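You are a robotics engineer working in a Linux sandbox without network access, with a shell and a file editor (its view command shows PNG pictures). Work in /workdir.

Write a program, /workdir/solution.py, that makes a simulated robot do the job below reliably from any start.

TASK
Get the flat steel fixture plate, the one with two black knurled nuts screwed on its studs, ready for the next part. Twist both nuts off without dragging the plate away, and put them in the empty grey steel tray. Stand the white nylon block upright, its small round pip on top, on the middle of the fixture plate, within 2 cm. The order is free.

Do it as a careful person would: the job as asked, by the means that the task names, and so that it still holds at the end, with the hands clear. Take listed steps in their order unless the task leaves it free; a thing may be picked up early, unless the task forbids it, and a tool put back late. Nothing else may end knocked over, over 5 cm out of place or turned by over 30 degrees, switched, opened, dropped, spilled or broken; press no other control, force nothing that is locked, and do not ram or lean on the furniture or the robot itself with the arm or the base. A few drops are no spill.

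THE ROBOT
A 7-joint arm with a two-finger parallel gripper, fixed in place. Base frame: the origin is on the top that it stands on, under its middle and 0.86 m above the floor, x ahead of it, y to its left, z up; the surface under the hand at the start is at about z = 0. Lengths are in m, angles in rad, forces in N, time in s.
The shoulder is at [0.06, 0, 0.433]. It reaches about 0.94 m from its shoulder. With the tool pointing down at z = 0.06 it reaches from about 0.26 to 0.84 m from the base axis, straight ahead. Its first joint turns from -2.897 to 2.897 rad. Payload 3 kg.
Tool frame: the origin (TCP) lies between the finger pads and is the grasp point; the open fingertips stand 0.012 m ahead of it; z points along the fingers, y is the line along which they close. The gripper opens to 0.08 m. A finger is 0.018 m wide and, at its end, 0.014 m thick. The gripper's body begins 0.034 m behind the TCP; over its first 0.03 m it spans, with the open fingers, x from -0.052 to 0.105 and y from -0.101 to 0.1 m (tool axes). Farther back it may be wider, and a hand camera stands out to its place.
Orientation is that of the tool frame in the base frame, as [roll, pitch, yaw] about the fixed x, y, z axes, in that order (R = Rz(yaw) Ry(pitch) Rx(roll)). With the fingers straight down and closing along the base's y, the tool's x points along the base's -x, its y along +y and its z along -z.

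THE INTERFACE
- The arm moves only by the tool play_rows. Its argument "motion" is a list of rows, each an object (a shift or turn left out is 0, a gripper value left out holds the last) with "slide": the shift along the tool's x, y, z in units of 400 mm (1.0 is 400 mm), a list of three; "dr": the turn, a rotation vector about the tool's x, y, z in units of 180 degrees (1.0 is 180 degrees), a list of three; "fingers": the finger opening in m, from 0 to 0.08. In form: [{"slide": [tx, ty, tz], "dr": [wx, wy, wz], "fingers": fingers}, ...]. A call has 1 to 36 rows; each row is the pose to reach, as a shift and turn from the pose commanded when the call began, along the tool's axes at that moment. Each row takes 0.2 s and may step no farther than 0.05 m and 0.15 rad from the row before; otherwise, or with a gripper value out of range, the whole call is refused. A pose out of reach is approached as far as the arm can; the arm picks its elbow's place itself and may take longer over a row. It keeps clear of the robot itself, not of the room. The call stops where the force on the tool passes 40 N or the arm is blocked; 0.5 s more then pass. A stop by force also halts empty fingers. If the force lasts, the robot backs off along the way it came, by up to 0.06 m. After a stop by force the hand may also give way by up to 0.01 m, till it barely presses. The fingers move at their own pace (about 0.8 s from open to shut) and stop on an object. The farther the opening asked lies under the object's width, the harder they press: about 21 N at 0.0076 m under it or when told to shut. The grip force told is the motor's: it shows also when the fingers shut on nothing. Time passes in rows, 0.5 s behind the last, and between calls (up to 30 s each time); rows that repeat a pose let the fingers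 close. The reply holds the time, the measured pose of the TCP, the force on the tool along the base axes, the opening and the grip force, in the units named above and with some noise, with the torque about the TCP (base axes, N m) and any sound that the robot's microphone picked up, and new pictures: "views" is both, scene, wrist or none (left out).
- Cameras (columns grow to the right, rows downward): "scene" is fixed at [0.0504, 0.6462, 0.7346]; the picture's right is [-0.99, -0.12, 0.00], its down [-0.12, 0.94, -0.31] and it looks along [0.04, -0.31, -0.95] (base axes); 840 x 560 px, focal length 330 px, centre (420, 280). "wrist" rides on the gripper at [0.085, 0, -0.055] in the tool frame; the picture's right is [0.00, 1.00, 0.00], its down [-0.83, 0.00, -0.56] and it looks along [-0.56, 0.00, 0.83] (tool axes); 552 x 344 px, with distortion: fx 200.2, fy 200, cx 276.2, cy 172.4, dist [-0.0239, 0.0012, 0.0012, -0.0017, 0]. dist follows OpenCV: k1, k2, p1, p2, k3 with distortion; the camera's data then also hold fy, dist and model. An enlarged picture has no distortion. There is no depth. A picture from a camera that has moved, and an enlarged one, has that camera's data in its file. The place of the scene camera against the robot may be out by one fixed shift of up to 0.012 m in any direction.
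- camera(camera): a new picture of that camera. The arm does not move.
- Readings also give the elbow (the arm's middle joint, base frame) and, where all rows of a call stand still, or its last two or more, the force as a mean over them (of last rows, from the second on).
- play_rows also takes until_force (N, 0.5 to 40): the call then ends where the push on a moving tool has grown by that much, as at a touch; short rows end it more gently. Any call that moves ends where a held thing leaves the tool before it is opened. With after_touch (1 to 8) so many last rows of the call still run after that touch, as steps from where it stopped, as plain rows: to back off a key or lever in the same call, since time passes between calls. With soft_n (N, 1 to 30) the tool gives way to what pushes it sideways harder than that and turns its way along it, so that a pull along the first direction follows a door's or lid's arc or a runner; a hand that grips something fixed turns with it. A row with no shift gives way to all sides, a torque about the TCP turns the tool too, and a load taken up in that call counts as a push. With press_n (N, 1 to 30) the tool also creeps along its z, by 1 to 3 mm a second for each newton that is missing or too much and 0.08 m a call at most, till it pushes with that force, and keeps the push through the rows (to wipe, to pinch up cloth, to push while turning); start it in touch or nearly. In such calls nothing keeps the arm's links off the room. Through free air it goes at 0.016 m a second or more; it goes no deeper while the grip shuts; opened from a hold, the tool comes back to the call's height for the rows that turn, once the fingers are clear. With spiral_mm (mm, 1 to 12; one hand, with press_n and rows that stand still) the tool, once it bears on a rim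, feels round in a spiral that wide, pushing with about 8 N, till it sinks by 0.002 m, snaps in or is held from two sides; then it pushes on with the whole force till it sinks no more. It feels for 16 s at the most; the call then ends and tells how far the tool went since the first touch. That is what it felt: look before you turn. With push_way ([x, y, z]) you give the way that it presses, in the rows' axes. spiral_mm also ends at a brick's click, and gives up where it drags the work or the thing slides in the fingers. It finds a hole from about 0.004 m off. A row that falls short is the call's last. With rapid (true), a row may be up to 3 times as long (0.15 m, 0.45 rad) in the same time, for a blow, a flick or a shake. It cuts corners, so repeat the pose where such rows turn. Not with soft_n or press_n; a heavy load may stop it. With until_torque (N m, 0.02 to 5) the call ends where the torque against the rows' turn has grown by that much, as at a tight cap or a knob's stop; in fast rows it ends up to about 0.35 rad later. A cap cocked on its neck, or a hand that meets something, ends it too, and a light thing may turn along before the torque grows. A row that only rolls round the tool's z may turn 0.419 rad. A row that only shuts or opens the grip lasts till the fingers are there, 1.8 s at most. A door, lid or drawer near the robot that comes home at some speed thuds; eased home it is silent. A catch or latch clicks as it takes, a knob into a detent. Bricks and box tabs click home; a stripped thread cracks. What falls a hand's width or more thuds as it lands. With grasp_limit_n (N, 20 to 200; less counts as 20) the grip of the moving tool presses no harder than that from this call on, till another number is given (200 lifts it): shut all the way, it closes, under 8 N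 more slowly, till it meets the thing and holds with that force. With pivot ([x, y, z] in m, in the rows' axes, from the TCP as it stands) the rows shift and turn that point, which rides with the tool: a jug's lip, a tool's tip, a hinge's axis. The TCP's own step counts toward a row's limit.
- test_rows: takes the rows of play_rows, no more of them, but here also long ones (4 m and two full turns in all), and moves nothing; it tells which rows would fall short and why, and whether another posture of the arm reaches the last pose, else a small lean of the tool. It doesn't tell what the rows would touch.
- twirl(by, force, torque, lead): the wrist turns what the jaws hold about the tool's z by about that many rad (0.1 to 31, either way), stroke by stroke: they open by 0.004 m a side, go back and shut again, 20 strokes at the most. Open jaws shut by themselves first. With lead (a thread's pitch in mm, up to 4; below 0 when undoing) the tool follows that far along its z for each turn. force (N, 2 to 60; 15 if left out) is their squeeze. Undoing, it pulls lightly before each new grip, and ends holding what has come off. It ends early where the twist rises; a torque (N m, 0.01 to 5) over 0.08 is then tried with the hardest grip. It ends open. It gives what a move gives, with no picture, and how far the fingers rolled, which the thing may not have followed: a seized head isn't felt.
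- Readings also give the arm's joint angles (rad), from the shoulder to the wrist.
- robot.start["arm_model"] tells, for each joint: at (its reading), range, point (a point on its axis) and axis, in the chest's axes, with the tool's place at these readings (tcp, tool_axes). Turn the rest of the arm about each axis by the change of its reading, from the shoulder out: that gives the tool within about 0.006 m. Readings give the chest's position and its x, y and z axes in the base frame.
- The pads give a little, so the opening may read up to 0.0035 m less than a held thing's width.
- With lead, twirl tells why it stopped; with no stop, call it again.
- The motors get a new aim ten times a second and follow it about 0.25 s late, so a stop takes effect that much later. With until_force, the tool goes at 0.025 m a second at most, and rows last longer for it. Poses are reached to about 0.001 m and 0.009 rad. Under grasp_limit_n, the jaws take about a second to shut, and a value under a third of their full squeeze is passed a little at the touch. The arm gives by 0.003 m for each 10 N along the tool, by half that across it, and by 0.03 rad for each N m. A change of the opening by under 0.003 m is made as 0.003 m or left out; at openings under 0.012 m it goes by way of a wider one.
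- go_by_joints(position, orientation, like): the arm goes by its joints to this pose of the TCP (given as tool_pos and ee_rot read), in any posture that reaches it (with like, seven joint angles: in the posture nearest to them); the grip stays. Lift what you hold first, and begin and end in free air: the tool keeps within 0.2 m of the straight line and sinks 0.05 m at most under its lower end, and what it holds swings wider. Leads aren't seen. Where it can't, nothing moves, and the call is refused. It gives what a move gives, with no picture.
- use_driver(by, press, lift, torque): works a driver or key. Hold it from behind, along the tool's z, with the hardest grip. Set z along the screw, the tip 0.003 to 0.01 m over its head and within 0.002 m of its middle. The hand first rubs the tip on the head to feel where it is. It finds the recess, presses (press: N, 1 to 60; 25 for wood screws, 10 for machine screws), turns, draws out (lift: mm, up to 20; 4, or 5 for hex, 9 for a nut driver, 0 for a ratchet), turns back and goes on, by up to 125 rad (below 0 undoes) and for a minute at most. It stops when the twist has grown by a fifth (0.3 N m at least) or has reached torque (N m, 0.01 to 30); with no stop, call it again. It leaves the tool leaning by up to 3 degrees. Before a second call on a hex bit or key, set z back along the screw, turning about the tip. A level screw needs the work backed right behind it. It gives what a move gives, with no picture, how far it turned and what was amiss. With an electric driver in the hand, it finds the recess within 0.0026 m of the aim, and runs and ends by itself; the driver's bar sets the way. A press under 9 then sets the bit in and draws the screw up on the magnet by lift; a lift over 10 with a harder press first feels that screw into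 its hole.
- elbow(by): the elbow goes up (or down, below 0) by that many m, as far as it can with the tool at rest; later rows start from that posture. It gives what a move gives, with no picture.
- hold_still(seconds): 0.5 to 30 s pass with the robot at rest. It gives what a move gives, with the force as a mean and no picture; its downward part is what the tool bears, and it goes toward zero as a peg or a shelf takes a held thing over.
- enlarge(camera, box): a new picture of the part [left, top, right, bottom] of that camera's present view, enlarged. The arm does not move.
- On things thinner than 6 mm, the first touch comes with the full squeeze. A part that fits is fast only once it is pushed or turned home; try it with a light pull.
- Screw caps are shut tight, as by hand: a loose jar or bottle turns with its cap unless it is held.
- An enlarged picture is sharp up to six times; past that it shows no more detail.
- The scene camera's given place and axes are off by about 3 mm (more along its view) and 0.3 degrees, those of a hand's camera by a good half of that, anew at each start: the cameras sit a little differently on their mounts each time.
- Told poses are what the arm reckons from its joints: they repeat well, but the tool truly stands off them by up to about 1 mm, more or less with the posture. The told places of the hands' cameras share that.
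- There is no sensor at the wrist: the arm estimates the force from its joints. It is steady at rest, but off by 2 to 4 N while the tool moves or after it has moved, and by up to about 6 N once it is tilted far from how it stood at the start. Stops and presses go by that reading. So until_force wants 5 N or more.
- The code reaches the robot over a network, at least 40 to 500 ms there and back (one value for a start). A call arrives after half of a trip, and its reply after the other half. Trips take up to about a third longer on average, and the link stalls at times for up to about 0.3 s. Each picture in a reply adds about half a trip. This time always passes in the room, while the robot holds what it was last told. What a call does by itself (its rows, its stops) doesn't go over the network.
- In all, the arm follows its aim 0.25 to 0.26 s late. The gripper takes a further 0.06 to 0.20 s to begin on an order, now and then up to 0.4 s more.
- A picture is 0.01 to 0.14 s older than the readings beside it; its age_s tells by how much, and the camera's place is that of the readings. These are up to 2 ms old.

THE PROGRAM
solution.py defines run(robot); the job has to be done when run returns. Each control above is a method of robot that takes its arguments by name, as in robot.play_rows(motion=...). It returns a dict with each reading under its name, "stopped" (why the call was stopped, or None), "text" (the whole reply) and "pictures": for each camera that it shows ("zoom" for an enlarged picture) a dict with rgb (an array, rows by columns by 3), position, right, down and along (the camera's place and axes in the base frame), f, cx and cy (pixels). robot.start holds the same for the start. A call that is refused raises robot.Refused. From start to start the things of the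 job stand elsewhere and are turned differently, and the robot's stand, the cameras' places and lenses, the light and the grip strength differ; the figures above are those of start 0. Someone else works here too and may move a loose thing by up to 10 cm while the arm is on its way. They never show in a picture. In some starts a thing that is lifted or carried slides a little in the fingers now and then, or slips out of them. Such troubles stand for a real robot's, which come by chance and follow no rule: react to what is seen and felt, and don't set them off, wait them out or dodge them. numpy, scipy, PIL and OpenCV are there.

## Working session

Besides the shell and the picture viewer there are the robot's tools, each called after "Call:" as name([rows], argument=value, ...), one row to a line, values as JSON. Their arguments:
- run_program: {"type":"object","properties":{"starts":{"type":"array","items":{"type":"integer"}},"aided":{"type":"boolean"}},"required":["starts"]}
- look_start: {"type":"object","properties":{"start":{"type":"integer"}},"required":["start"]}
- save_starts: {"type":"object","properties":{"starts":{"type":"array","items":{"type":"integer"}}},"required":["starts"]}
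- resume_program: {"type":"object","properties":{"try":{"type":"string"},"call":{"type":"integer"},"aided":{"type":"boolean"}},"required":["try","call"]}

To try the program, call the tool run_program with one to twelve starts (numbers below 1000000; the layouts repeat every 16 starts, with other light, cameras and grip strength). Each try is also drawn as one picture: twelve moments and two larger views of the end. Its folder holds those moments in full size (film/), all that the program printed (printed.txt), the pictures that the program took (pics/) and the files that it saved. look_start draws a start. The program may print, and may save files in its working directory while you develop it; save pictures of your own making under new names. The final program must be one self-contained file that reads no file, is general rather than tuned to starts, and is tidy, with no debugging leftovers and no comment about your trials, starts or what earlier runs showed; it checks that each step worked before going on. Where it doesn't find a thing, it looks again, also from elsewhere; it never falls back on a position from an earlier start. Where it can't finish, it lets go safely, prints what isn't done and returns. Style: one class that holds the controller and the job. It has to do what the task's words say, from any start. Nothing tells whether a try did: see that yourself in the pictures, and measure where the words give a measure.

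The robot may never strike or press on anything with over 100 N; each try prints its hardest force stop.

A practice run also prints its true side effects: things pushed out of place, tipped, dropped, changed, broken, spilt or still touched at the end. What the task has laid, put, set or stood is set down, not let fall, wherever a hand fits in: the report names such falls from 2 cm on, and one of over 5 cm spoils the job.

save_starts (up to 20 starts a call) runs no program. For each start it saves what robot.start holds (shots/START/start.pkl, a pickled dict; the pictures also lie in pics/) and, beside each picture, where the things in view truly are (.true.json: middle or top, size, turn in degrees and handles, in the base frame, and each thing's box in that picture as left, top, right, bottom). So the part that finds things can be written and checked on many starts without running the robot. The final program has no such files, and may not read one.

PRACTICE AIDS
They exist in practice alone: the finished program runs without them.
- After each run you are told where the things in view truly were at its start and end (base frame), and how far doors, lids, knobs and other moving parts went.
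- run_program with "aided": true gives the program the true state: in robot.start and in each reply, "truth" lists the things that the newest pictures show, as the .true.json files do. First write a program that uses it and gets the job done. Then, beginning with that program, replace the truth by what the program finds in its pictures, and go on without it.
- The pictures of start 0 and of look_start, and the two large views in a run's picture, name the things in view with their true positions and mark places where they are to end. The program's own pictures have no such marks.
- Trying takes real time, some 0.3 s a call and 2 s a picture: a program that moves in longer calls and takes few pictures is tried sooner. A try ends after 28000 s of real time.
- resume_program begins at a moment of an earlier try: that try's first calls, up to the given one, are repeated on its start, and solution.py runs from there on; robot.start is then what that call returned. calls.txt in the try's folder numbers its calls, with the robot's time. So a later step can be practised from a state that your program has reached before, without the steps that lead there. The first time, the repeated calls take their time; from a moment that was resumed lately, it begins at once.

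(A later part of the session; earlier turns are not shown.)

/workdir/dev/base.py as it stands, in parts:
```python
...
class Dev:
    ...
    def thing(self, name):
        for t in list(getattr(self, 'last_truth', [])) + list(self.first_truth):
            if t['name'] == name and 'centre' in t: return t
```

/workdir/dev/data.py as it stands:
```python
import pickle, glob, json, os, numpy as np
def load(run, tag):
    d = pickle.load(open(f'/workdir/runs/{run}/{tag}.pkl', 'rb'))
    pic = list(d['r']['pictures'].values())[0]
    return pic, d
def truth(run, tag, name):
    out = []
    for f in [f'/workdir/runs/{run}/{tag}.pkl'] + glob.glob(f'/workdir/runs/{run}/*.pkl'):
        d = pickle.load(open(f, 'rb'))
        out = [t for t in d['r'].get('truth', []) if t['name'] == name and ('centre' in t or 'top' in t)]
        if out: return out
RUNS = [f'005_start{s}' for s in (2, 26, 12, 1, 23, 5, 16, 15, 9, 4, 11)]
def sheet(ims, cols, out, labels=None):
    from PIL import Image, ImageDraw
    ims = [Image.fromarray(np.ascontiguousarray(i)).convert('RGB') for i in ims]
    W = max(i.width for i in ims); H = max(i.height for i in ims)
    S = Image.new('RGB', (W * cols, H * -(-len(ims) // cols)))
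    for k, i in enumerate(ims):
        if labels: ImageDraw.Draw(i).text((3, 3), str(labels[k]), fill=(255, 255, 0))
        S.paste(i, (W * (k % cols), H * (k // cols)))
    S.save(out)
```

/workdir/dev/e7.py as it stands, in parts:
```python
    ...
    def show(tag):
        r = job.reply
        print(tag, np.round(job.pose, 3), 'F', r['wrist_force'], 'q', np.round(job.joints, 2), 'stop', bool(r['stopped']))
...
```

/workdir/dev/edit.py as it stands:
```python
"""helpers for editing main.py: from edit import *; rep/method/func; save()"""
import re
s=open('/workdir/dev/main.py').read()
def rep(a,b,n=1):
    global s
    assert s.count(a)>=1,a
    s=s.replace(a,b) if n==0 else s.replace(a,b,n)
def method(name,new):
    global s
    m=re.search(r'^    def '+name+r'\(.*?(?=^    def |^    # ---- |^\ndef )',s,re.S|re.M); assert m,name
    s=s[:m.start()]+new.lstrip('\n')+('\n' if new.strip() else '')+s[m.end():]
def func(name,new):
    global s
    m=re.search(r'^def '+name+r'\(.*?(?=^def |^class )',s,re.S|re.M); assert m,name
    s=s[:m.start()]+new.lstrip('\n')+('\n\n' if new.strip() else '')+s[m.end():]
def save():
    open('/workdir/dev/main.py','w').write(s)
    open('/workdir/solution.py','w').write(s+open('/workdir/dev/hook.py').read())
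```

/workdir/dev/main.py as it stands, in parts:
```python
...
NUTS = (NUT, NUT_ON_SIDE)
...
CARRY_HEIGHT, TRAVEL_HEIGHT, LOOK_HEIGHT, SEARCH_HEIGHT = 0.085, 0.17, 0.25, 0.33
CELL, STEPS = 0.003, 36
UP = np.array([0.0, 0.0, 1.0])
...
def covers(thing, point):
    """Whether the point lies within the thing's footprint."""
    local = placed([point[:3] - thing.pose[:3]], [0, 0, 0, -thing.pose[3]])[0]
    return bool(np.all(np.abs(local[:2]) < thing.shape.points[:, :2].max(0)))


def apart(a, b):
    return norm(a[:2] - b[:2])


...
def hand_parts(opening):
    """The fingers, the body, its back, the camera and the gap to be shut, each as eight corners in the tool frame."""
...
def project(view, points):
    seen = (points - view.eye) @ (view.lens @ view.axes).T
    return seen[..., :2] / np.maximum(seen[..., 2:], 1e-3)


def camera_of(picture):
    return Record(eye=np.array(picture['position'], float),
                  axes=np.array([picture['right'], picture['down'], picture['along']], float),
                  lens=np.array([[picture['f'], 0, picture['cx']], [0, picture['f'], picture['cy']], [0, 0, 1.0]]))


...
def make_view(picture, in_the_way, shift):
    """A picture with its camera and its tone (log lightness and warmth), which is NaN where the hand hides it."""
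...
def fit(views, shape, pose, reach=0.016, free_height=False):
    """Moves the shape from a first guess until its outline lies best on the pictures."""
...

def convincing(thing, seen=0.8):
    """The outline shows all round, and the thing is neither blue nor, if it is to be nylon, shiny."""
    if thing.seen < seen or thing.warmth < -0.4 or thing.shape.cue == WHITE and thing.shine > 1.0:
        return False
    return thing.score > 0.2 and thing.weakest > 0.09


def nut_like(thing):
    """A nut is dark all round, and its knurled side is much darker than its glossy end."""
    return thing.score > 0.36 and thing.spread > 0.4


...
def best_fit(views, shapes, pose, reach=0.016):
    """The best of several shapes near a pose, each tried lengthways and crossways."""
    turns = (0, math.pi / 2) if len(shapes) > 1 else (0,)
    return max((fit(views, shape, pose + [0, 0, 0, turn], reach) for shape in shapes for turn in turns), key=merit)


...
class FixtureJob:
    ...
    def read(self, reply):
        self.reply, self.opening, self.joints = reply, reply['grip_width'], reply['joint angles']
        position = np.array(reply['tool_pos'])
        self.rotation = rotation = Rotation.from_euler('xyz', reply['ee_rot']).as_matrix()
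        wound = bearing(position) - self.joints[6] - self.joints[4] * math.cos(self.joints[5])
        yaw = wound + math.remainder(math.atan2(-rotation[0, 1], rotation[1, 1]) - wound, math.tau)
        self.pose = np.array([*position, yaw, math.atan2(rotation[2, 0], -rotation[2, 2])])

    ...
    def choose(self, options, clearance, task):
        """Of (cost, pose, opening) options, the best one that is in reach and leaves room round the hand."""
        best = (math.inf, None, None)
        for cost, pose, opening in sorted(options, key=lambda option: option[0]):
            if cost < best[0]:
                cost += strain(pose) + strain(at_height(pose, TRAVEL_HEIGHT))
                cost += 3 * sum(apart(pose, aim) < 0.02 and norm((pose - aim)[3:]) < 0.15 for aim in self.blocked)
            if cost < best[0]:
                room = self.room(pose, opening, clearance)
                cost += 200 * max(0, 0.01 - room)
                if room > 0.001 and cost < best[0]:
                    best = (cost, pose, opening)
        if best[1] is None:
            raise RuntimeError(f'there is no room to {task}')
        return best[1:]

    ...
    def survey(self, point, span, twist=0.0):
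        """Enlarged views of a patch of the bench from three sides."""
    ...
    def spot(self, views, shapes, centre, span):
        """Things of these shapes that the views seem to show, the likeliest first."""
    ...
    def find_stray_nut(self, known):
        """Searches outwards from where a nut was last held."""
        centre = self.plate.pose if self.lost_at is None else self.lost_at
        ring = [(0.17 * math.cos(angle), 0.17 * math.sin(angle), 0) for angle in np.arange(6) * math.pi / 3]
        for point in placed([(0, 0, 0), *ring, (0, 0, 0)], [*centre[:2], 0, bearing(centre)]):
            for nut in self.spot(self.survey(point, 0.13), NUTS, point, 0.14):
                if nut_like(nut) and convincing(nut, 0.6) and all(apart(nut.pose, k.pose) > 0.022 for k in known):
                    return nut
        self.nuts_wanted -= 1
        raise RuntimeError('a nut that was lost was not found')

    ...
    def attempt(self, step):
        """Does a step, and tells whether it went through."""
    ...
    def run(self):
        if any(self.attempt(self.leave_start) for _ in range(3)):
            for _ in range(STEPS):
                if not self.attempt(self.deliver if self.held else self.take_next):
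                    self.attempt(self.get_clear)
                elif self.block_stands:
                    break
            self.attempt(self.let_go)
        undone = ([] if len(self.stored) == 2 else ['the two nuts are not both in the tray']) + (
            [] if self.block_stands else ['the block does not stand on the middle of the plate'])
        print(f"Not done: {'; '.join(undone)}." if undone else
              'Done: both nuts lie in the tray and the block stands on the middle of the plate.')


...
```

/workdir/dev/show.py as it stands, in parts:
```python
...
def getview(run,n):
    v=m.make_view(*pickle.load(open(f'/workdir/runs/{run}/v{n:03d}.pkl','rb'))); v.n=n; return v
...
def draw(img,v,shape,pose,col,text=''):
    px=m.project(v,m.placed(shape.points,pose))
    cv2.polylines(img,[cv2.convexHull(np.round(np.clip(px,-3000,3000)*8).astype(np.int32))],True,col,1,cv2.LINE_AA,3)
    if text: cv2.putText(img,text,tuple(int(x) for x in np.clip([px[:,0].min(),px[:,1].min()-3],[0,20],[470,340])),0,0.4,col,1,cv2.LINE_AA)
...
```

```bash
cd /workdir
ls runs/027_start5031/pics | wc -l; grep -n "enlarge" runs/027_start5031/calls.txt | head -70 | awk '{printf "%s@%s ", $1,$2}'; echo; ls runs/027_start5031/pics | head -8; cat dev/t9.py | head -50; cat dev/t26.py | head -60
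```

```text
1142
4:4@16.1 5:5@16.7 7:7@18.8 10:10@25.4 12:12@30.6 13:13@31.1 15:15@32.8 17:17@35.7 19:19@39.9 21:21@44.3 23:23@51.8 27:27@55.0 92:92@190.9 94:94@193.9 96:96@198.2 98:98@202.4 100:100@210.6 102:102@213.7 104:104@217.9 106:106@222.2 109:109@231.1 111:111@232.1 113:113@233.2 115:115@234.2 117:117@235.4 122:122@250.5 129:129@263.0 137:137@280.9 139:139@283.8 141:141@288.0 143:143@292.3 145:145@298.9 149:149@301.8 212:212@432.8 214:214@435.8 216:216@440.0 218:218@444.3 220:220@452.9 222:222@456.2 224:224@460.5 226:226@464.7 228:228@471.1 230:230@475.4 232:232@479.8 234:234@485.6 236:236@489.9 238:238@494.2 240:240@501.0 242:242@505.2 244:244@509.5 247:247@517.9 249:249@522.2 251:251@526.4 253:253@533.2 255:255@537.4 257:257@542.5 259:259@548.0 261:261@552.3 263:263@556.6 265:265@563.8 267:267@568.0 269:269@573.0 273:273@585.5 275:275@588.5 277:277@592.8 279:279@597.1 281:281@604.6 283:283@607.9 284:284@609.6 286:286@612.3 
000_scene.json
000_scene.png
000_wrist.json
000_wrist.png
005_zoom.json
005_zoom.png
006_zoom.json
006_zoom.png
import sys,math,time,pickle,numpy as np
import main as m
from show import *
np.set_printoptions(precision=3,suppress=True)
def job_for(run,vs,shape,pose,pip=m.UP,plate=(.438,.438),tray=(.615,.615),home=None,yaw=.785):
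    job=m.FixtureJob.__new__(m.FixtureJob); job.held=None; job.blocked=[]
    job.plate=m.Record(shape=m.PLATE,pose=np.array([*plate,0,yaw])); job.tray=m.Record(shape=m.TRAY,pose=np.array([*tray,0,yaw]))
    pts=m.surface_points([getview(run,n) for n in vs]); pose=np.array(pose)
    local=m.placed(pts-pose[:3],[0,0,0,-pose[3]]); pts=pts[np.any(np.abs(local[:,:2])>shape.points[:,:2].max(0)+.013,1)]
    job.clearance=m.free_space(np.vstack([pts,m.solid(job.plate),m.solid(job.tray)]),pose)
    t=time.time(); th=m.Record(shape=shape,pose=pose,pip=np.array(pip,float))
    ps=lambda g:(lambda a:f'spare {a.spare:.3f} roll {a.roll:.2f} bend {a.bend:.2f}')(m.posture(g))
    g,o=job.choose(job.grasps(th),job.clearance,'x'); print(run,g,round(o,3),'skew',round(math.remainder(g[3]-pose[3],math.pi/2),2),'room',round(job.room(g,o,job.clearance),4),ps(g),round(time.time()-t,1),'s')
    if th.pip[2]<.99:
        job.pose=g; job.rotation=m.attitude(g); job.opening=.03; job.grip=lambda w:None; job.take(th); job.block_home=None if home is None else np.array([*home,0])
        job.carry=lambda goal: print('  aside',goal,'pip',m.attitude(goal)@job.held.pip,ps(goal)); job.set_down=lambda g:True; job.lay_aside()
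    return job
if __name__=='__main__':
    sh=(m.BLOCKS+m.LEANING_BLOCKS)[27]; p=[0.4032, 0.7059, 0.0, 3.9381]
    job_for('022_start5008',range(34,39),sh,p,m.placed([-sh.frame[:,2]],[0,0,0,p[3]])[0],(.401,.401),(.58,.58),(.387,.699))
import re,itertools,math,numpy as np, main as m
from t9 import job_for
src=open('main.py').read()
def variant(ups):
    def grasps(self, thing):
        points, height = m.placed(thing.shape.points, thing.pose), thing.shape.points[:, 2].max()
        for quarter, skew in itertools.product(range(4), (0, -0.2, 0.2, -0.4, 0.4)):
            yaw = thing.pose[3] + quarter * math.pi / 2 + skew
            length, width, _ = np.ptp(points @ m.attitude([0, 0, 0, yaw, 0]), axis=0)
            for lean, up, aside in itertools.product(m.LEANS, np.array(ups)*height, (0,) if skew else (0, -0.2, 0.2)):
                point = m.placed([[aside * length, 0, max(0.015, height - 0.02) + up]], [*thing.pose[:3], yaw])[0]
                pose = m.hand_pose(point, yaw, lean)
                if ((points - point) @ m.attitude(pose)[:, 2]).min() > -0.031:
                    rise = max(m.uprightness(thing.pip @ m.attitude(pose), other) for other in m.leans_from(lean))
                    cost = 8 * (1 - rise) + 2 * abs(lean) + 15*(up/height)**2 + 3 * abs(aside) + 5 * abs(skew) + 10 * width
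                    for play in (0.024, 0.012):
                        yield cost - 30 * play, pose, min(width + play, m.WIDE_OPEN)
    return grasps
for ups in ((0,.18),(0,.18,.3),(0,.18,.42)):
    m.FixtureJob.grasps=variant(ups)
    try: job_for('018_start263',range(22,27),m.BLOCKS[1],[0.5481, 0.7097, 0.0, 0.2169+math.pi/2],[.98,.21,0],home=(.49,.718))
    except RuntimeError as e: print(ups,e)
```

View /workdir/runs/027_start5031/film.png

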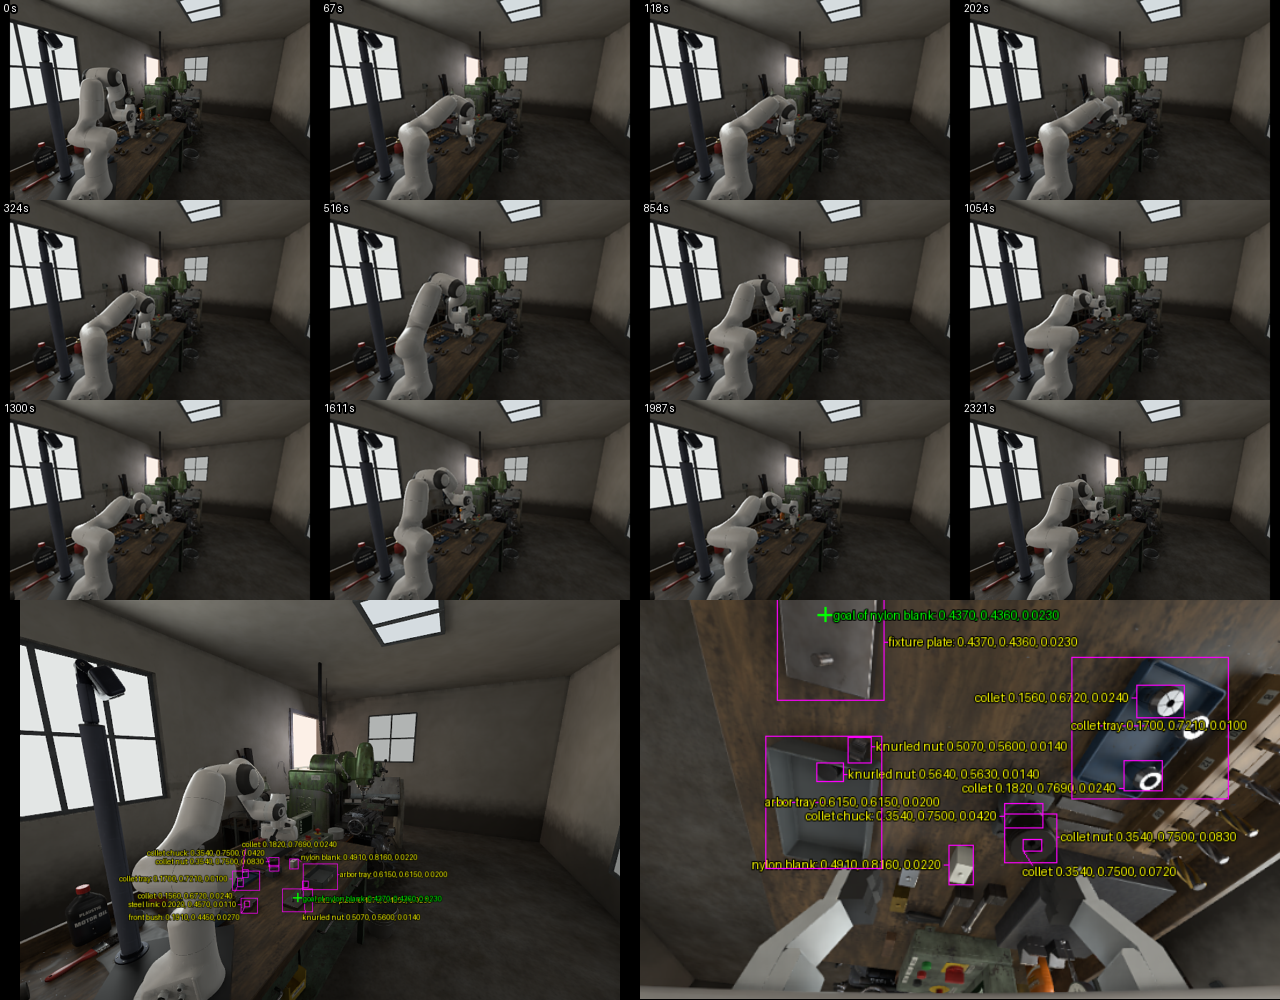

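```bash
cd /workdir/dev && cat show.py | head -40; cat ../runs/027_start5031/pics/005_zoom.json | head -c 900; echo; ls ../runs/027_start5031/pics/*.png | sed 's/.*\///' | sed -n 28,80p | tr '\n' ' '; sed -n 200,228p ../runs/027_start5031/calls.txt | tr '\n' ';'
```

```text
"""show.py run v1 v2 ... : views with their best fits -> view/a.png"""
import sys, pickle, numpy as np, cv2
sys.path.insert(0,'/workdir/dev')
import main as m
from data import sheet
def getview(run,n):
    v=m.make_view(*pickle.load(open(f'/workdir/runs/{run}/v{n:03d}.pkl','rb'))); v.n=n; return v
def fits(run):
    return pickle.load(open(f'/workdir/runs/{run}/fits.pkl','rb'))[0]
def draw(img,v,shape,pose,col,text=''):
    px=m.project(v,m.placed(shape.points,pose))
    cv2.polylines(img,[cv2.convexHull(np.round(np.clip(px,-3000,3000)*8).astype(np.int32))],True,col,1,cv2.LINE_AA,3)
    if text: cv2.putText(img,text,tuple(int(x) for x in np.clip([px[:,0].min(),px[:,1].min()-3],[0,20],[470,340])),0,0.4,col,1,cv2.LINE_AA)
def picture(run,n,gain=1.3):
    v=getview(run,n); img=np.clip(v.rgb*gain,0,255).astype(np.uint8)
    edge=cv2.morphologyEx(v.hidden.astype(np.uint8),cv2.MORPH_GRADIENT,np.ones((2,2),np.uint8))>0; img[edge]=(90,90,255)
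    done=[]
    for ns,name,pose,s,w,*_ in sorted([f for f in fits(run) if n in f[0]],key=lambda f:-(f[3]+f[4])):
        if len(done)<4 and all(np.linalg.norm(pose[:2]-p[:2])>.02 or name[:3]!=k[:3] for k,p in done):
            done.append((name,pose)); draw(img,v,((m.BLOCKS+m.LEANING_BLOCKS)[int(name[5:] or 0)] if name[:5]=='BLOCK' else getattr(m,name)),pose,(0,255,0) if w>.09 else (255,80,80),f'{name.replace("_ON_","")[:7]} {s:.2f}/{w:.2f}')
    return img
if __name__=='__main__':
    ims=[];lab=[];run=None
    for a in sys.argv[1:]:
        if 'start' in a: run=a
        else: ims.append(picture(run,int(a))); lab.append(f'{run} v{a}')
    sheet(ims,min(3,len(ims)),'/workdir/view/a.png',lab)
{"position": [0.3475, 0.1756, 0.3865], "right": [-0.5244, 0.8515, -0.0005], "down": [0.7054, 0.4348, 0.5598], "along": [0.477, 0.2932, -0.8286], "f": 187.5, "cx": 273.3, "cy": 174.9, "age_s": 0.044}
1029_zoom.png 1031_zoom.png 1033_zoom.png 1035_zoom.png 1037_zoom.png 1039_zoom.png 1041_zoom.png 1043_zoom.png 1045_zoom.png 1047_zoom.png 1049_zoom.png 1050_zoom.png 1052_zoom.png 1054_zoom.png 1056_zoom.png 1059_zoom.png 1061_zoom.png 1063_zoom.png 1065_zoom.png 1067_zoom.png 1069_zoom.png 1071_zoom.png 1073_zoom.png 1075_zoom.png 1077_zoom.png 1080_zoom.png 1081_zoom.png 1082_zoom.png 1084_zoom.png 1085_zoom.png 1087_zoom.png 1089_zoom.png 1091_zoom.png 1094_zoom.png 1096_zoom.png 1098_zoom.png 1100_zoom.png 1102_zoom.png 1104_zoom.png 1106_zoom.png 1108_zoom.png 1110_zoom.png 1112_zoom.png 1115_zoom.png 1116_zoom.png 1118_zoom.png 1119_zoom.png 1121_zoom.png 1123_zoom.png 1125_zoom.png 1128_zoom.png 1130_zoom.png 1132_zoom.png 200 408.7 s play_rows;201 411.3 s play_rows;202 412.0 s play_rows;203 413.0 s play_rows;204 419.0 s play_rows;205 421.7 s play_rows;206 423.6 s play_rows;207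 425.0 s play_rows;208 425.8 s play_rows;209 426.9 s play_rows;210 430.9 s play_rows;211 432.7 s play_rows;212 432.8 s enlarge;213 435.7 s play_rows;214 435.8 s enlarge;215 440.0 s play_rows;216 440.0 s enlarge;217 444.2 s play_rows;218 444.3 s enlarge;219 452.8 s play_rows;220 452.9 s enlarge;221 456.1 s play_rows;222 456.2 s enlarge;223 460.4 s play_rows;224 460.5 s enlarge;225 464.7 s play_rows;226 464.7 s enlarge;227 471.1 s play_rows;228 471.1 s enlarge;
```

```bash
cd /workdir/dev && cat > pics.py <<'E'
"""views from the pics/ of a pure run"""
import json, glob, os, numpy as np, cv2, main as m
from PIL import Image
def pic(path):
    d=json.load(open(path+'.json')); d['rgb']=np.array(Image.open(path+'.png').convert('RGB')); return d
def names(run):
    return sorted((int(os.path.basename(p).split('_')[0]),p[:-4]) for p in glob.glob(f'/workdir/runs/{run}/pics/*_zoom.png'))
AX=np.array([[0,1,0],[-.8290,0,-.5592],[-.5592,0,.8290]]); EYE=np.array([.085,0,-.055])
def view(run,i,opening=.04,shift=np.zeros(3)):
    p=pic(names(run)[i][1]); c=m.camera_of(p)
    rot=(AX.T@c.axes).T; pos=c.eye-rot@EYE
    v=m.make_view(p,[pos+part@rot.T for part in m.hand_parts(opening)[:4]],rot@shift); v.n=i; v.pos=pos; v.rot=rot
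    return v
E
cat > t27.py <<'E'
import numpy as np, main as m, pics, show
from data import sheet
np.set_printoptions(precision=3,suppress=True)
run='027_start5031'
N=pics.names(run); print([(i,n) for i,(n,_) in enumerate(N)][33:66])
ims=[]
for i in range(38,44):
    v=pics.view(run,i); img=np.clip(v.rgb*1.8,0,255).astype(np.uint8)
    px=m.project(v,np.array([[.507,.56,.014]]))[0]
    import cv2; cv2.circle(img,tuple(int(x) for x in px),28,(255,255,0),1)
    ims.append(img)
sheet(ims,3,'/workdir/view/a.png',[str(i) for i in range(38,44)])
E
python3 t27.py
```

```text
[(33, 249), (34, 251), (35, 253), (36, 255), (37, 257), (38, 260), (39, 262), (40, 264), (41, 266), (42, 268), (43, 270), (44, 273), (45, 275), (46, 277), (47, 279), (48, 281), (49, 283), (50, 287), (51, 289), (52, 291), (53, 293), (54, 295), (55, 297), (56, 300), (57, 302), (58, 304), (59, 306), (60, 308), (61, 310), (62, 315), (63, 317), (64, 319), (65, 321)]
```

View /workdir/view/a.png

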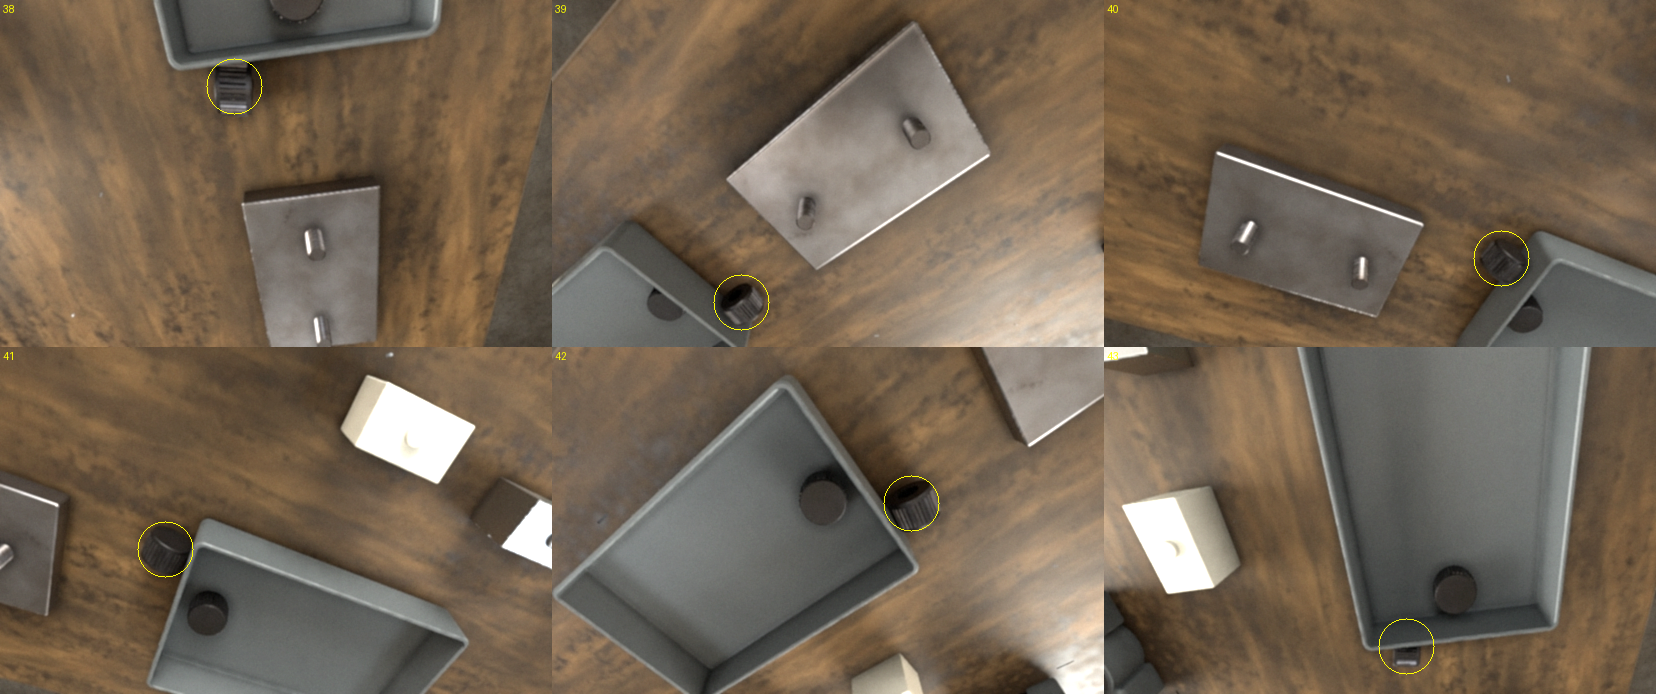

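```bash
cd /workdir/dev && cat > t28.py <<'E'
import numpy as np, main as m, pics
np.set_printoptions(precision=3,suppress=True)
run='027_start5031'
job=m.FixtureJob.__new__(m.FixtureJob)
job.plate=m.Record(shape=m.PLATE,pose=np.array([.437,.436,0,.80])); job.tray=m.Record(shape=m.TRAY,pose=np.array([.615,.615,0,.785]))
def d(t): return f"{'SIDE' if t.shape is m.NUT_ON_SIDE else 'NUT'} {t.pose} s{t.score:.2f} w{t.weakest:.2f} seen{t.seen:.2f} sp{t.spread:.2f} warm{t.warmth:.2f} like {m.nut_like(t)} conv {m.convincing(t,.6)}"
for k in (38,41,44,59):
    vs=[pics.view(run,i) for i in range(k,k+3)]
    c=np.mean([v.pos for v in vs],0)
    print(k,c)
    for t in job.spot(vs,m.NUTS,c,.14)[:4]: print('  ',d(t))
    print('  true:',d(m.best_fit(vs,m.NUTS,np.array([.507,.56,0,.63+1.57]),.006)))
    for y in np.arange(6)*np.pi/6: print('     ',round(y,2),d(m.fit(vs,m.NUT_ON_SIDE,np.array([.507,.56,0,y]),.006))) if k==38 else None
E
python3 t28.py
```

```text
38 [0.448 0.486 0.201]
   SIDE [0.51  0.562 0.    0.524] s0.38 w0.08 seen1.00 sp1.08 warm0.11 like True conv False
   SIDE [0.561 0.561 0.004 0.524] s0.31 w-0.00 seen0.81 sp0.54 warm0.07 like False conv False
   SIDE [0.583 0.512 0.    2.094] s0.20 w0.01 seen0.74 sp0.40 warm0.07 like False conv False
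   NUT [0.516 0.592 0.    0.   ] s0.20 w0.01 seen0.86 sp0.57 warm0.03 like False conv False
  true: SIDE [0.504 0.558 0.    2.2  ] s0.39 w0.11 seen1.00 sp0.97 warm0.11 like True conv True
      0.0 SIDE [0.511 0.559 0.    0.   ] s0.32 w0.04 seen1.00 sp1.09 warm0.12 like False conv False
      0.52 SIDE [0.51  0.562 0.    0.524] s0.38 w0.08 seen1.00 sp1.08 warm0.11 like True conv False
      1.05 SIDE [0.508 0.563 0.    1.047] s0.34 w0.06 seen1.00 sp0.89 warm0.11 like False conv False
      1.57 SIDE [0.511 0.564 0.    1.571] s0.32 w0.06 seen1.00 sp1.16 warm0.10 like False conv False
      2.09 SIDE [0.511 0.564 0.    2.094] s0.36 w0.09 seen1.00 sp1.15 warm0.10 like False conv False
      2.62 SIDE [0.507 0.556 0.    2.618] s0.33 w0.05 seen1.00 sp1.02 warm0.12 like False conv False
41 [0.537 0.598 0.201]
   NUT [0.564 0.563 0.004 0.   ] s0.50 w0.13 seen1.00 sp0.63 warm0.13 like True conv True
   SIDE [0.508 0.561 0.    2.094] s0.48 w0.10 seen1.00 sp1.11 warm0.11 like True conv True
   SIDE [0.66  0.706 0.004 0.   ] s0.20 w0.01 seen0.67 sp0.35 warm0.06 like False conv False
   SIDE [0.459 0.691 0.    3.944] s0.20 w0.00 seen0.99 sp0.49 warm0.40 like False conv False
  true: SIDE [0.507 0.561 0.    2.2  ] s0.48 w0.10 seen1.00 sp1.13 warm0.11 like True conv True
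44 [0.386 0.644 0.201]
   NUT [0.505 0.555 0.    0.   ] s0.40 w0.05 seen0.66 sp0.92 warm0.13 like True conv False
   SIDE [0.347 0.763 0.    4.189] s0.29 w0.01 seen0.76 sp0.99 warm0.14 like False conv False
   SIDE [0.39  0.749 0.    1.571] s0.27 w0.01 seen0.91 sp1.09 warm0.08 like False conv False
   SIDE [0.223 0.679 0.    0.524] s0.25 w-0.00 seen0.67 sp0.38 warm0.48 like False conv False
  true: SIDE [0.505 0.559 0.    2.2  ] s0.38 w0.06 seen0.69 sp0.98 warm0.11 like True conv False
59 [0.448 0.486 0.202]
   SIDE [0.51  0.562 0.    0.524] s0.38 w0.09 seen1.00 sp1.05 warm0.11 like True conv False
   NUT [0.565 0.563 0.004 4.189] s0.31 w-0.01 seen0.76 sp0.58 warm0.07 like False conv False
   NUT [0.585 0.514 0.004 0.524] s0.20 w0.01 seen0.71 sp0.38 warm0.03 like False conv False
   NUT [0.516 0.592 0.    0.   ] s0.20 w0.00 seen0.86 sp0.67 warm0.03 like False conv False
  true: SIDE [0.504 0.558 0.    2.2  ] s0.39 w0.11 seen1.00 sp0.86 warm0.11 like True conv True
```

```bash
cd /workdir/dev && cat > t29.py <<'E'
import glob,re,sys,numpy as np, main as m, pics
from show import getview
from multiprocessing import Pool
np.set_printoptions(precision=3,suppress=True)
def d(t): return f"{'SIDE' if t.shape is m.NUT_ON_SIDE else 'NUT '} {t.pose} s{t.score:.2f} w{t.weakest:.2f} seen{t.seen:.2f} sp{t.spread:.2f} warm{t.warmth:.2f}"
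def tasks():
    for log in sorted(glob.glob('/workdir/runs/0[12]*/log.txt')):
        run=log.split('/')[-2]
        if run<'016': continue
        L=open(log).read().split('\n'); plate=tray=None; stray=None
        for i,l in enumerate(L):
            ind=len(l)-len(l.lstrip())
            for nm in ('PLATE','TRAY'):
                g=re.search(r'< (?:look_again|find) \[?'+nm+r'(\[[^\]]*\])',l)
                if g:
                    if nm=='PLATE': plate=eval(g.group(1))
                    else: tray=eval(g.group(1))
            if '> find_stray_nut' in l: stray=ind
            elif stray is not None and ind<=stray: stray=None
            if stray is not None and '> survey' in l:
                vs=[int(x) for x in re.findall(r'^\s+v(\d+) ','\n'.join(L[i:i+12]),re.M)][:3]
                c=eval(re.search(r'survey \[(\[[^\]]*\])',l).group(1))
                yield run,vs,c,plate,tray
    for k in range(38,62,3): yield '027_start5031',[k,k+1,k+2],None,[.437,.436,0,.8],[.615,.615,0,.785]
def work(a):
    run,ns,c,plate,tray=a
    vs=[pics.view(run,i) for i in ns] if c is None else [getview(run,n) for n in ns]
    if c is None: c=np.mean([v.pos for v in vs],0)
    job=m.FixtureJob.__new__(m.FixtureJob)
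    job.plate=m.Record(shape=m.PLATE,pose=np.array(plate)); job.tray=m.Record(shape=m.TRAY,pose=np.array(tray))
    out=[]
    for t in job.spot(vs,m.NUTS,np.array(c),.14):
        if t.score>.33 and t.weakest>.02 and not m.covers(job.tray,t.pose): out.append(f'{run} v{ns[0]} {d(t)} '+('plate' if m.covers(job.plate,t.pose) else ''))
    return out
if __name__=='__main__':
    T=list(tasks()); print(len(T))
    for o in Pool(4).imap(work,T):
        for l in o: print(l)
E
OMP_NUM_THREADS=1 python3 t29.py
```

```text
25
016_start219 v24 NUT  [0.459 0.441 0.02  0.524] s0.48 w0.13 seen1.00 sp0.80 warm0.02 plate
016_start219 v38 NUT  [0.458 0.441 0.02  0.524] s0.48 w0.15 seen1.00 sp0.77 warm0.01 plate
017_start240 v17 NUT  [0.484 0.485 0.    1.047] s0.63 w0.37 seen1.00 sp1.04 warm0.07 
017_start243 v33 SIDE [0.143 0.491 0.    0.524] s0.37 w0.04 seen0.76 sp0.67 warm0.34 
017_start252 v17 NUT  [0.525 0.599 0.    1.571] s0.56 w0.18 seen1.00 sp1.39 warm0.01 
017_start252 v17 SIDE [0.444 0.447 0.02  2.094] s0.52 w0.19 seen0.81 sp0.54 warm0.00 plate
019_start167 v30 SIDE [0.632 0.837 0.    0.   ] s0.35 w0.04 seen0.67 sp0.36 warm1.02 
019_start167 v30 NUT  [0.57  0.767 0.    1.047] s0.35 w0.03 seen0.67 sp0.31 warm0.24 
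019_start167 v36 NUT  [0.425 0.4   0.02  0.524] s0.53 w0.26 seen1.00 sp0.62 warm0.02 plate
027_start5031 v38 SIDE [0.51  0.562 0.    0.524] s0.38 w0.08 seen1.00 sp1.08 warm0.11 
027_start5031 v41 SIDE [0.508 0.561 0.    2.094] s0.48 w0.10 seen1.00 sp1.11 warm0.11 
027_start5031 v44 NUT  [0.505 0.555 0.    0.   ] s0.40 w0.05 seen0.66 sp0.92 warm0.13 
027_start5031 v59 SIDE [0.51  0.562 0.    0.524] s0.38 w0.09 seen1.00 sp1.05 warm0.11 
```

```bash
cd /workdir/dev && python3 - <<'E'
from edit import *
rep('''def convincing(thing, seen=0.8):''','''def convincing(thing, seen=0.8, weakest=0.09):''')
rep('''    return thing.score > 0.2 and thing.weakest > 0.09
''','''    return thing.score > 0.2 and thing.weakest > weakest
''')
rep('''        """Searches outwards from where a nut was last held."""''','''        """Searches outwards from where a nut was last held. It may lie on its side, and against something dark."""''')
rep('''            for nut in self.spot(self.survey(point, 0.13), NUTS, point, 0.14):
                if nut_like(nut) and convincing(nut, 0.6) and all(apart(nut.pose, k.pose) > 0.022 for k in known):
                    return nut
''','''            views = self.survey(point, 0.13)
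            for rough in self.spot(views, NUTS, point, 0.14):
                if rough.weakest > 0.02 and all(apart(rough.pose, other.pose) > 0.022 for other in known):
                    poses = [rough.pose + [0, 0, 0, turn] for turn in np.arange(6) * math.pi / 12]
                    nut = max((best_fit(views, NUTS, pose, 0.006) for pose in poses), key=merit)
                    if nut_like(nut) and convincing(nut, 0.6, 0.07):
                        return nut
''')
rep('''CELL, STEPS = 0.003, 36''','''CELL, STEPS, TRIES = 0.003, 36, 8''')
rep('''            raise RuntimeError(f'there is no room to {task}')''','''            raise RuntimeError(f'the hand lacks the room or the reach to {task}')''')
rep('''        if any(self.attempt(self.leave_start) for _ in range(3)):
            for _ in range(STEPS):
                if not self.attempt(self.deliver if self.held else self.take_next):
                    self.attempt(self.get_clear)
                elif self.block_stands:
                    break
''','''        if any(self.attempt(self.leave_start) for _ in range(3)):
            setbacks_running = 0
            for _ in range(STEPS):
                if self.attempt(self.deliver if self.held else self.take_next):
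                    setbacks_running = 0
                else:
                    setbacks_running += 1
                    self.attempt(self.get_clear)
                if self.block_stands or setbacks_running == TRIES:
                    break
''')
save()
E
python3 - <<'E'
s=open('/workdir/dev/t29.py').read()
s=s.replace('''        if t.score>.33 and t.weakest>.02 and not m.covers(job.tray,t.pose): out''','''        if t.weakest<=.02: continue
        import time; t0=time.time()
        t=max((m.best_fit(vs,m.NUTS,t.pose+[0,0,0,a],.006) for a in np.arange(6)*np.pi/12),key=m.merit)
        if t.score>.31 and not m.covers(job.tray,t.pose): out''').replace("+('plate' if","+f'{time.time()-t0:.1f}s '+('OK ' if m.nut_like(t) and m.convincing(t,.6,.07) else '-- ')+('plate' if")
open('/workdir/dev/t30.py','w').write(s)
E
OMP_NUM_THREADS=1 python3 t30.py; awk 'length>120' main.py
```

```text
25
016_start219 v24 SIDE [0.455 0.441 0.02  3.142] s0.53 w0.22 seen1.00 sp0.73 warm0.02 1.0s OK plate
016_start219 v38 SIDE [0.455 0.441 0.02  3.142] s0.52 w0.22 seen1.00 sp0.67 warm0.01 1.1s OK plate
017_start240 v17 NUT  [0.484 0.485 0.    1.047] s0.63 w0.37 seen1.00 sp1.04 warm0.07 1.1s OK 
017_start243 v33 SIDE [0.143 0.491 0.    0.524] s0.37 w0.04 seen0.76 sp0.67 warm0.34 1.1s -- 
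017_start252 v17 NUT  [0.525 0.599 0.    1.571] s0.56 w0.18 seen1.00 sp1.39 warm0.01 1.2s OK 
017_start252 v17 NUT  [0.442 0.446 0.02  2.094] s0.52 w0.19 seen0.83 sp0.58 warm0.00 0.8s OK plate
019_start167 v27 SIDE [0.721 0.654 0.    2.356] s0.35 w0.03 seen0.67 sp0.19 warm-0.08 1.4s -- 
019_start167 v30 SIDE [0.632 0.837 0.    0.   ] s0.35 w0.04 seen0.67 sp0.36 warm1.02 0.8s -- 
019_start167 v30 NUT  [0.57  0.767 0.    1.047] s0.35 w0.03 seen0.67 sp0.31 warm0.24 0.8s -- 
019_start167 v36 NUT  [0.425 0.4   0.02  0.524] s0.53 w0.26 seen1.00 sp0.62 warm0.02 1.2s OK plate
027_start5031 v38 SIDE [0.506 0.558 0.    2.356] s0.39 w0.10 seen1.00 sp1.09 warm0.11 0.7s OK 
027_start5031 v41 SIDE [0.508 0.561 0.    2.094] s0.48 w0.10 seen1.00 sp1.11 warm0.11 0.9s OK 
027_start5031 v44 SIDE [0.505 0.557 0.    1.833] s0.40 w0.05 seen0.67 sp0.94 warm0.12 0.9s -- 
027_start5031 v50 SIDE [0.194 0.426 0.    2.88 ] s0.32 w0.03 seen0.62 sp1.02 warm0.27 0.8s -- 
027_start5031 v59 SIDE [0.506 0.558 0.    2.356] s0.39 w0.09 seen1.00 sp1.01 warm0.11 0.6s OK 
```

```bash
cd /workdir/dev && cat > t31.py <<'E'
import numpy as np, main as m, show, cv2
from data import sheet
ims=[]
for n in (24,25,26):
    v=show.getview('016_start219',n); img=np.clip(v.rgb*1.6,0,255).astype(np.uint8)
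    c=m.project(v,np.array([[.456,.441,.03]]))[0].astype(int)
    a=img.copy(); show.draw(a,v,m.NUT_ON_SIDE,np.array([.455,.441,.02,3.142]),(0,255,0))
    x,y=np.clip(c-45,0,[552-90,344-90])
    ims.append(cv2.resize(np.hstack([img[y:y+90,x:x+90],a[y:y+90,x:x+90]]),None,fx=2.5,fy=2.5,interpolation=cv2.INTER_CUBIC))
sheet(ims,3,'/workdir/view/a.png',['24','25','26'])
E
python3 t31.py; tail -25 hook.py; tail -5 ../solution.py
```

```text
    v = _make0(picture, in_the_way, shift); v.n = _nv[0]; _nv[0] += 1
    return v
def _view(self, *a, **k):
    v = _view0(self, *a, **k)
    _log(' ' * _depth[0] + f'  v{v.n}', _fmt(self.pose))
    return v
FixtureJob.view = _view
_fit0 = fit; _FITS = []
def fit(views, shape, pose, *a, **k):
    r = _fit0(views, shape, pose, *a, **k)
    _FITS.append(([v.n for v in views], _name(shape), r.pose.copy(), r.score, r.weakest, r.seen, r.warmth, r.spread))
    return r
def _fresh(robot):
    if 'wrist' not in robot.start.get('pictures', {}):
        robot.start.setdefault('pictures', {})['wrist'] = robot.camera(camera='wrist')['pictures']['wrist']
def run(robot):
    _fresh(robot)
    job = FixtureJob(robot); t0 = _time.process_time()
    try:
        job.run()
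    except Exception:
        _log(traceback.format_exc()); print(traceback.format_exc()[-400:])
    _log('camera_error', _fmt(job.camera_error), 'cpu', round(_time.process_time() - t0), 'clock', job.reply['clock'])
    pickle.dump((_FITS, _TRAIL), open('fits.pkl', 'wb'))
STEPS = 14
    except Exception:
        _log(traceback.format_exc()); print(traceback.format_exc()[-400:])
    _log('camera_error', _fmt(job.camera_error), 'cpu', round(_time.process_time() - t0), 'clock', job.reply['clock'])
    pickle.dump((_FITS, _TRAIL), open('fits.pkl', 'wb'))
STEPS = 14
```

View /workdir/view/a.png

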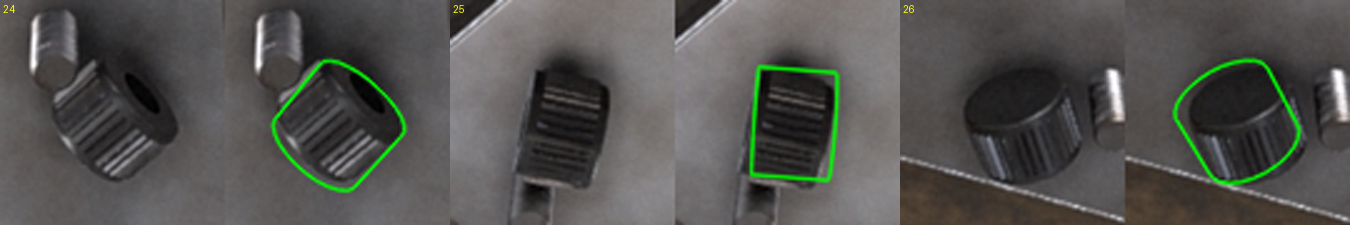

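Call:
resume_program(try="027_start5031", call=211)

```text
start 5031: the program ran to its end; ended at 875 s after 239 calls; force stops 0; side effects: none; picture: runs/028_start5031/film.png
truly, at the start (base frame, m): fixture plate middle [0.438, 0.438, 0.023], turned 45.0 degrees; arbor tray top [0.615, 0.615, 0.004], turned 45.0 degrees; nylon blank middle [0.49, 0.718, 0.022], turned 45.0 degrees; front bush middle [0.191, 0.445, 0.027], slid to 0.0 (shut 0.0, open 0.016); steel link middle [0.202, 0.457, 0.011], turned 45.0 degrees; knurled nut middle [0.41, 0.41, 0.038], turned 45.0 degrees; press ram middle [0.021, 0.403, 0.243], slid to 0.0 (shut 0.0, open 0.06); rear bush middle [0.127, 0.509, 0.027], slid to 0.0 (shut 0.0, open 0.016); knurled nut middle [0.467, 0.467, 0.038], turned 45.0 degrees; steel link middle [0.139, 0.52, 0.011], turned 45.0 degrees; press lever middle [0.005, 0.493, 0.326], turned to 0.0 degrees (shut 0.0, open 150.0); collet middle [0.156, 0.672, 0.024], turned 45.0 degrees; collet nut middle [0.354, 0.75, 0.083], turned 45.0 degrees; collet middle [0.354, 0.75, 0.072], turned 65.0 degrees; collet middle [0.129, 0.716, 0.024], turned 85.0 degrees; collet chuck middle [0.354, 0.75, 0.042], turned 45.0 degrees
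truly, at the end (base frame, m): fixture plate middle [0.437, 0.436, 0.023], turned 46.0 degrees; arbor tray top [0.615, 0.615, 0.004], turned 45.0 degrees; nylon blank middle [0.49, 0.718, 0.022], turned 45.0 degrees; knurled nut middle [0.507, 0.56, 0.014], turned 36.0 degrees; knurled nut middle [0.564, 0.563, 0.014], turned 137.0 degrees; nylon pip middle [0.49, 0.718, 0.044], slid to -0.0 (shut 0.0, open 0.005); arbor tray middle [0.615, 0.615, 0.02], turned 45.0 degrees; collet nut middle [0.354, 0.75, 0.083], turned 45.0 degrees; collet middle [0.354, 0.75, 0.072], turned 65.0 degrees; front bush middle [0.191, 0.445, 0.027], slid to 0.0 (shut 0.0, open 0.016); steel link middle [0.202, 0.457, 0.011], turned 45.0 degrees; collet chuck middle [0.354, 0.75, 0.042], turned 45.0 degrees; rear bush middle [0.127, 0.509, 0.027], slid to 0.0 (shut 0.0, open 0.016); steel link middle [0.139, 0.52, 0.011], turned 45.0 degrees; aluminium blank middle [0.576, 0.781, 0.022], turned 45.0 degrees; middle bench drawer middle [0.474, 0.516, -0.15], slid to 0.0 (shut 0.0, open 0.36)
truly, parts that move: front bush slides from 0 (shut) to 16 (open) mm: 0 at the start, 0 to 0 on the way, 0 at the end; press ram slides from 0 (shut) to 60 (open) mm: 0 at the start, 0 to 0 on the way, 0 at the end; rear bush slides from 0 (shut) to 16 (open) mm: 0 at the start, 0 to 0 on the way, 0 at the end; press lever turns from 0 (shut) to 150 (open) degrees: 0 at the start, 0 to 0 on the way, 0 at the end; nylon pip slides from 0 (shut) to 5 (open) mm: -0 at the start, -0 to -0 on the way, -0 at the end; middle bench drawer slides from 0 (shut) to 360 (open) mm: 0 at the start, 0 to 0 on the way, 0 at the end; aluminium pip slides from 0 (shut) to 5 (open) mm: -0 at the start, -0 to -0 on the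 way, -0 at the end; brass pip slides from 0 (shut) to 5 (open) mm: 0 at the start, 0 to 0 on the way, 0 at the end
Setback: the hand lacks the room or the reach to take the nut.
Setback: the hand lacks the room or the reach to take the nut.
Setback: the hand lacks the room or the reach to take the nut.
Setback: the hand lacks the room or the reach to take the nut.
Setback: the hand lacks the room or the reach to take the nut.
Setback: the hand lacks the room or the reach to take the nut.
Setback: the hand lacks the room or the reach to take the nut.
Setback: the hand lacks the room or the reach to take the nut.
Not done: the two nuts are not both in the tray; the block does not stand on the middle of the plate.
```

```bash
cd /workdir/dev && grep -n "find_stray\|< scan\|> scan\|look_again\|camera_error" ../runs/028_start5031/log.txt | cut -c1-200 | head -14; grep -n -A8 "> scan" ../runs/028_start5031/log.txt | sed -n 1,9p | cut -c1-140
```

```text
10:  < look_again [PLATE[0.4369, 0.4368, 0.0, 0.7943] s0.61/0.52 seen1.00 w0.09 sp0.64; rec]
12:  < look_again [PLATE[0.4355, 0.4355, 0.0, 0.7943] s0.55/0.48 seen1.00 w0.12 sp0.38; rec]
22:  < look_again [TRAY[0.615, 0.6148, 0.0, 0.7749] s0.42/0.26 seen1.00 w0.01 sp0.47; rec]
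31:  < look_again [PLATE[0.437, 0.4355, 0.0, 0.7943] s0.56/0.44 seen1.00 w0.12 sp0.45; rec]
33: > find_stray_nut [[NUT[0.5642, 0.5622, 0.0, 2.0944] s0.48/0.07 seen1.00 w0.14 sp0.77]] t 496.0
40: < find_stray_nut NUT_ON_SIDE[0.5122, 0.5607, 0.0, 0.5236] s0.43/0.17 seen0.64 w0.11 sp1.27
42:  > scan [NUT_ON_SIDE[0.5122, 0.5607, 0.0, 0.5236] s0.43/0.17 seen0.64 w0.11 sp1.27] t 507.6
48:  < scan NUT_ON_SIDE[0.5122, 0.5607, 0.0, 0.5236]
54:  < look_again [TRAY[0.6148, 0.6152, 0.0, 0.7749] s0.41/0.26 seen1.00 w0.01 sp0.46; rec]
63:  < look_again [PLATE[0.4374, 0.4356, 0.0, 0.7943] s0.55/0.42 seen1.00 w0.11 sp0.46; rec]
65: > find_stray_nut [[NUT[0.5636, 0.5628, 0.004, 0.0] s0.43/-0.01 seen1.00 w0.14 sp0.62]] t 550.3
72: < find_stray_nut NUT_ON_SIDE[0.5112, 0.5619, 0.0, 3.4034] s0.43/0.18 seen0.64 w0.11 sp1.10
74:  > scan [NUT_ON_SIDE[0.5112, 0.5619, 0.0, 3.4034] s0.43/0.18 seen0.64 w0.11 sp1.10] t 562.0
80:  < scan NUT_ON_SIDE[0.5112, 0.5619, 0.0, 3.4034]
42:  > scan [NUT_ON_SIDE[0.5122, 0.5607, 0.0, 0.5236] s0.43/0.17 seen0.64 w0.11 sp1.27] t 507.6
43-     v16 [0.4802, 0.5214, 0.2494, 0.8936, -0.0]
44-     v17 [0.5198, 0.4907, 0.2493, 0.8936, 0.004]
45-     v18 [0.5128, 0.5605, 0.2483, 0.8936, 0.005]
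46-     v19 [0.4412, 0.5525, 0.2488, 0.9006, -0.007]
47-     v20 [0.4498, 0.4829, 0.2486, 0.8956, -0.004]
48-  < scan NUT_ON_SIDE[0.5122, 0.5607, 0.0, 0.5236]
49- ! pick_up RuntimeError('the hand lacks the room or the reach to take the nut')
50-! take_next RuntimeError('the hand lacks the room or the reach to take the nut')
```

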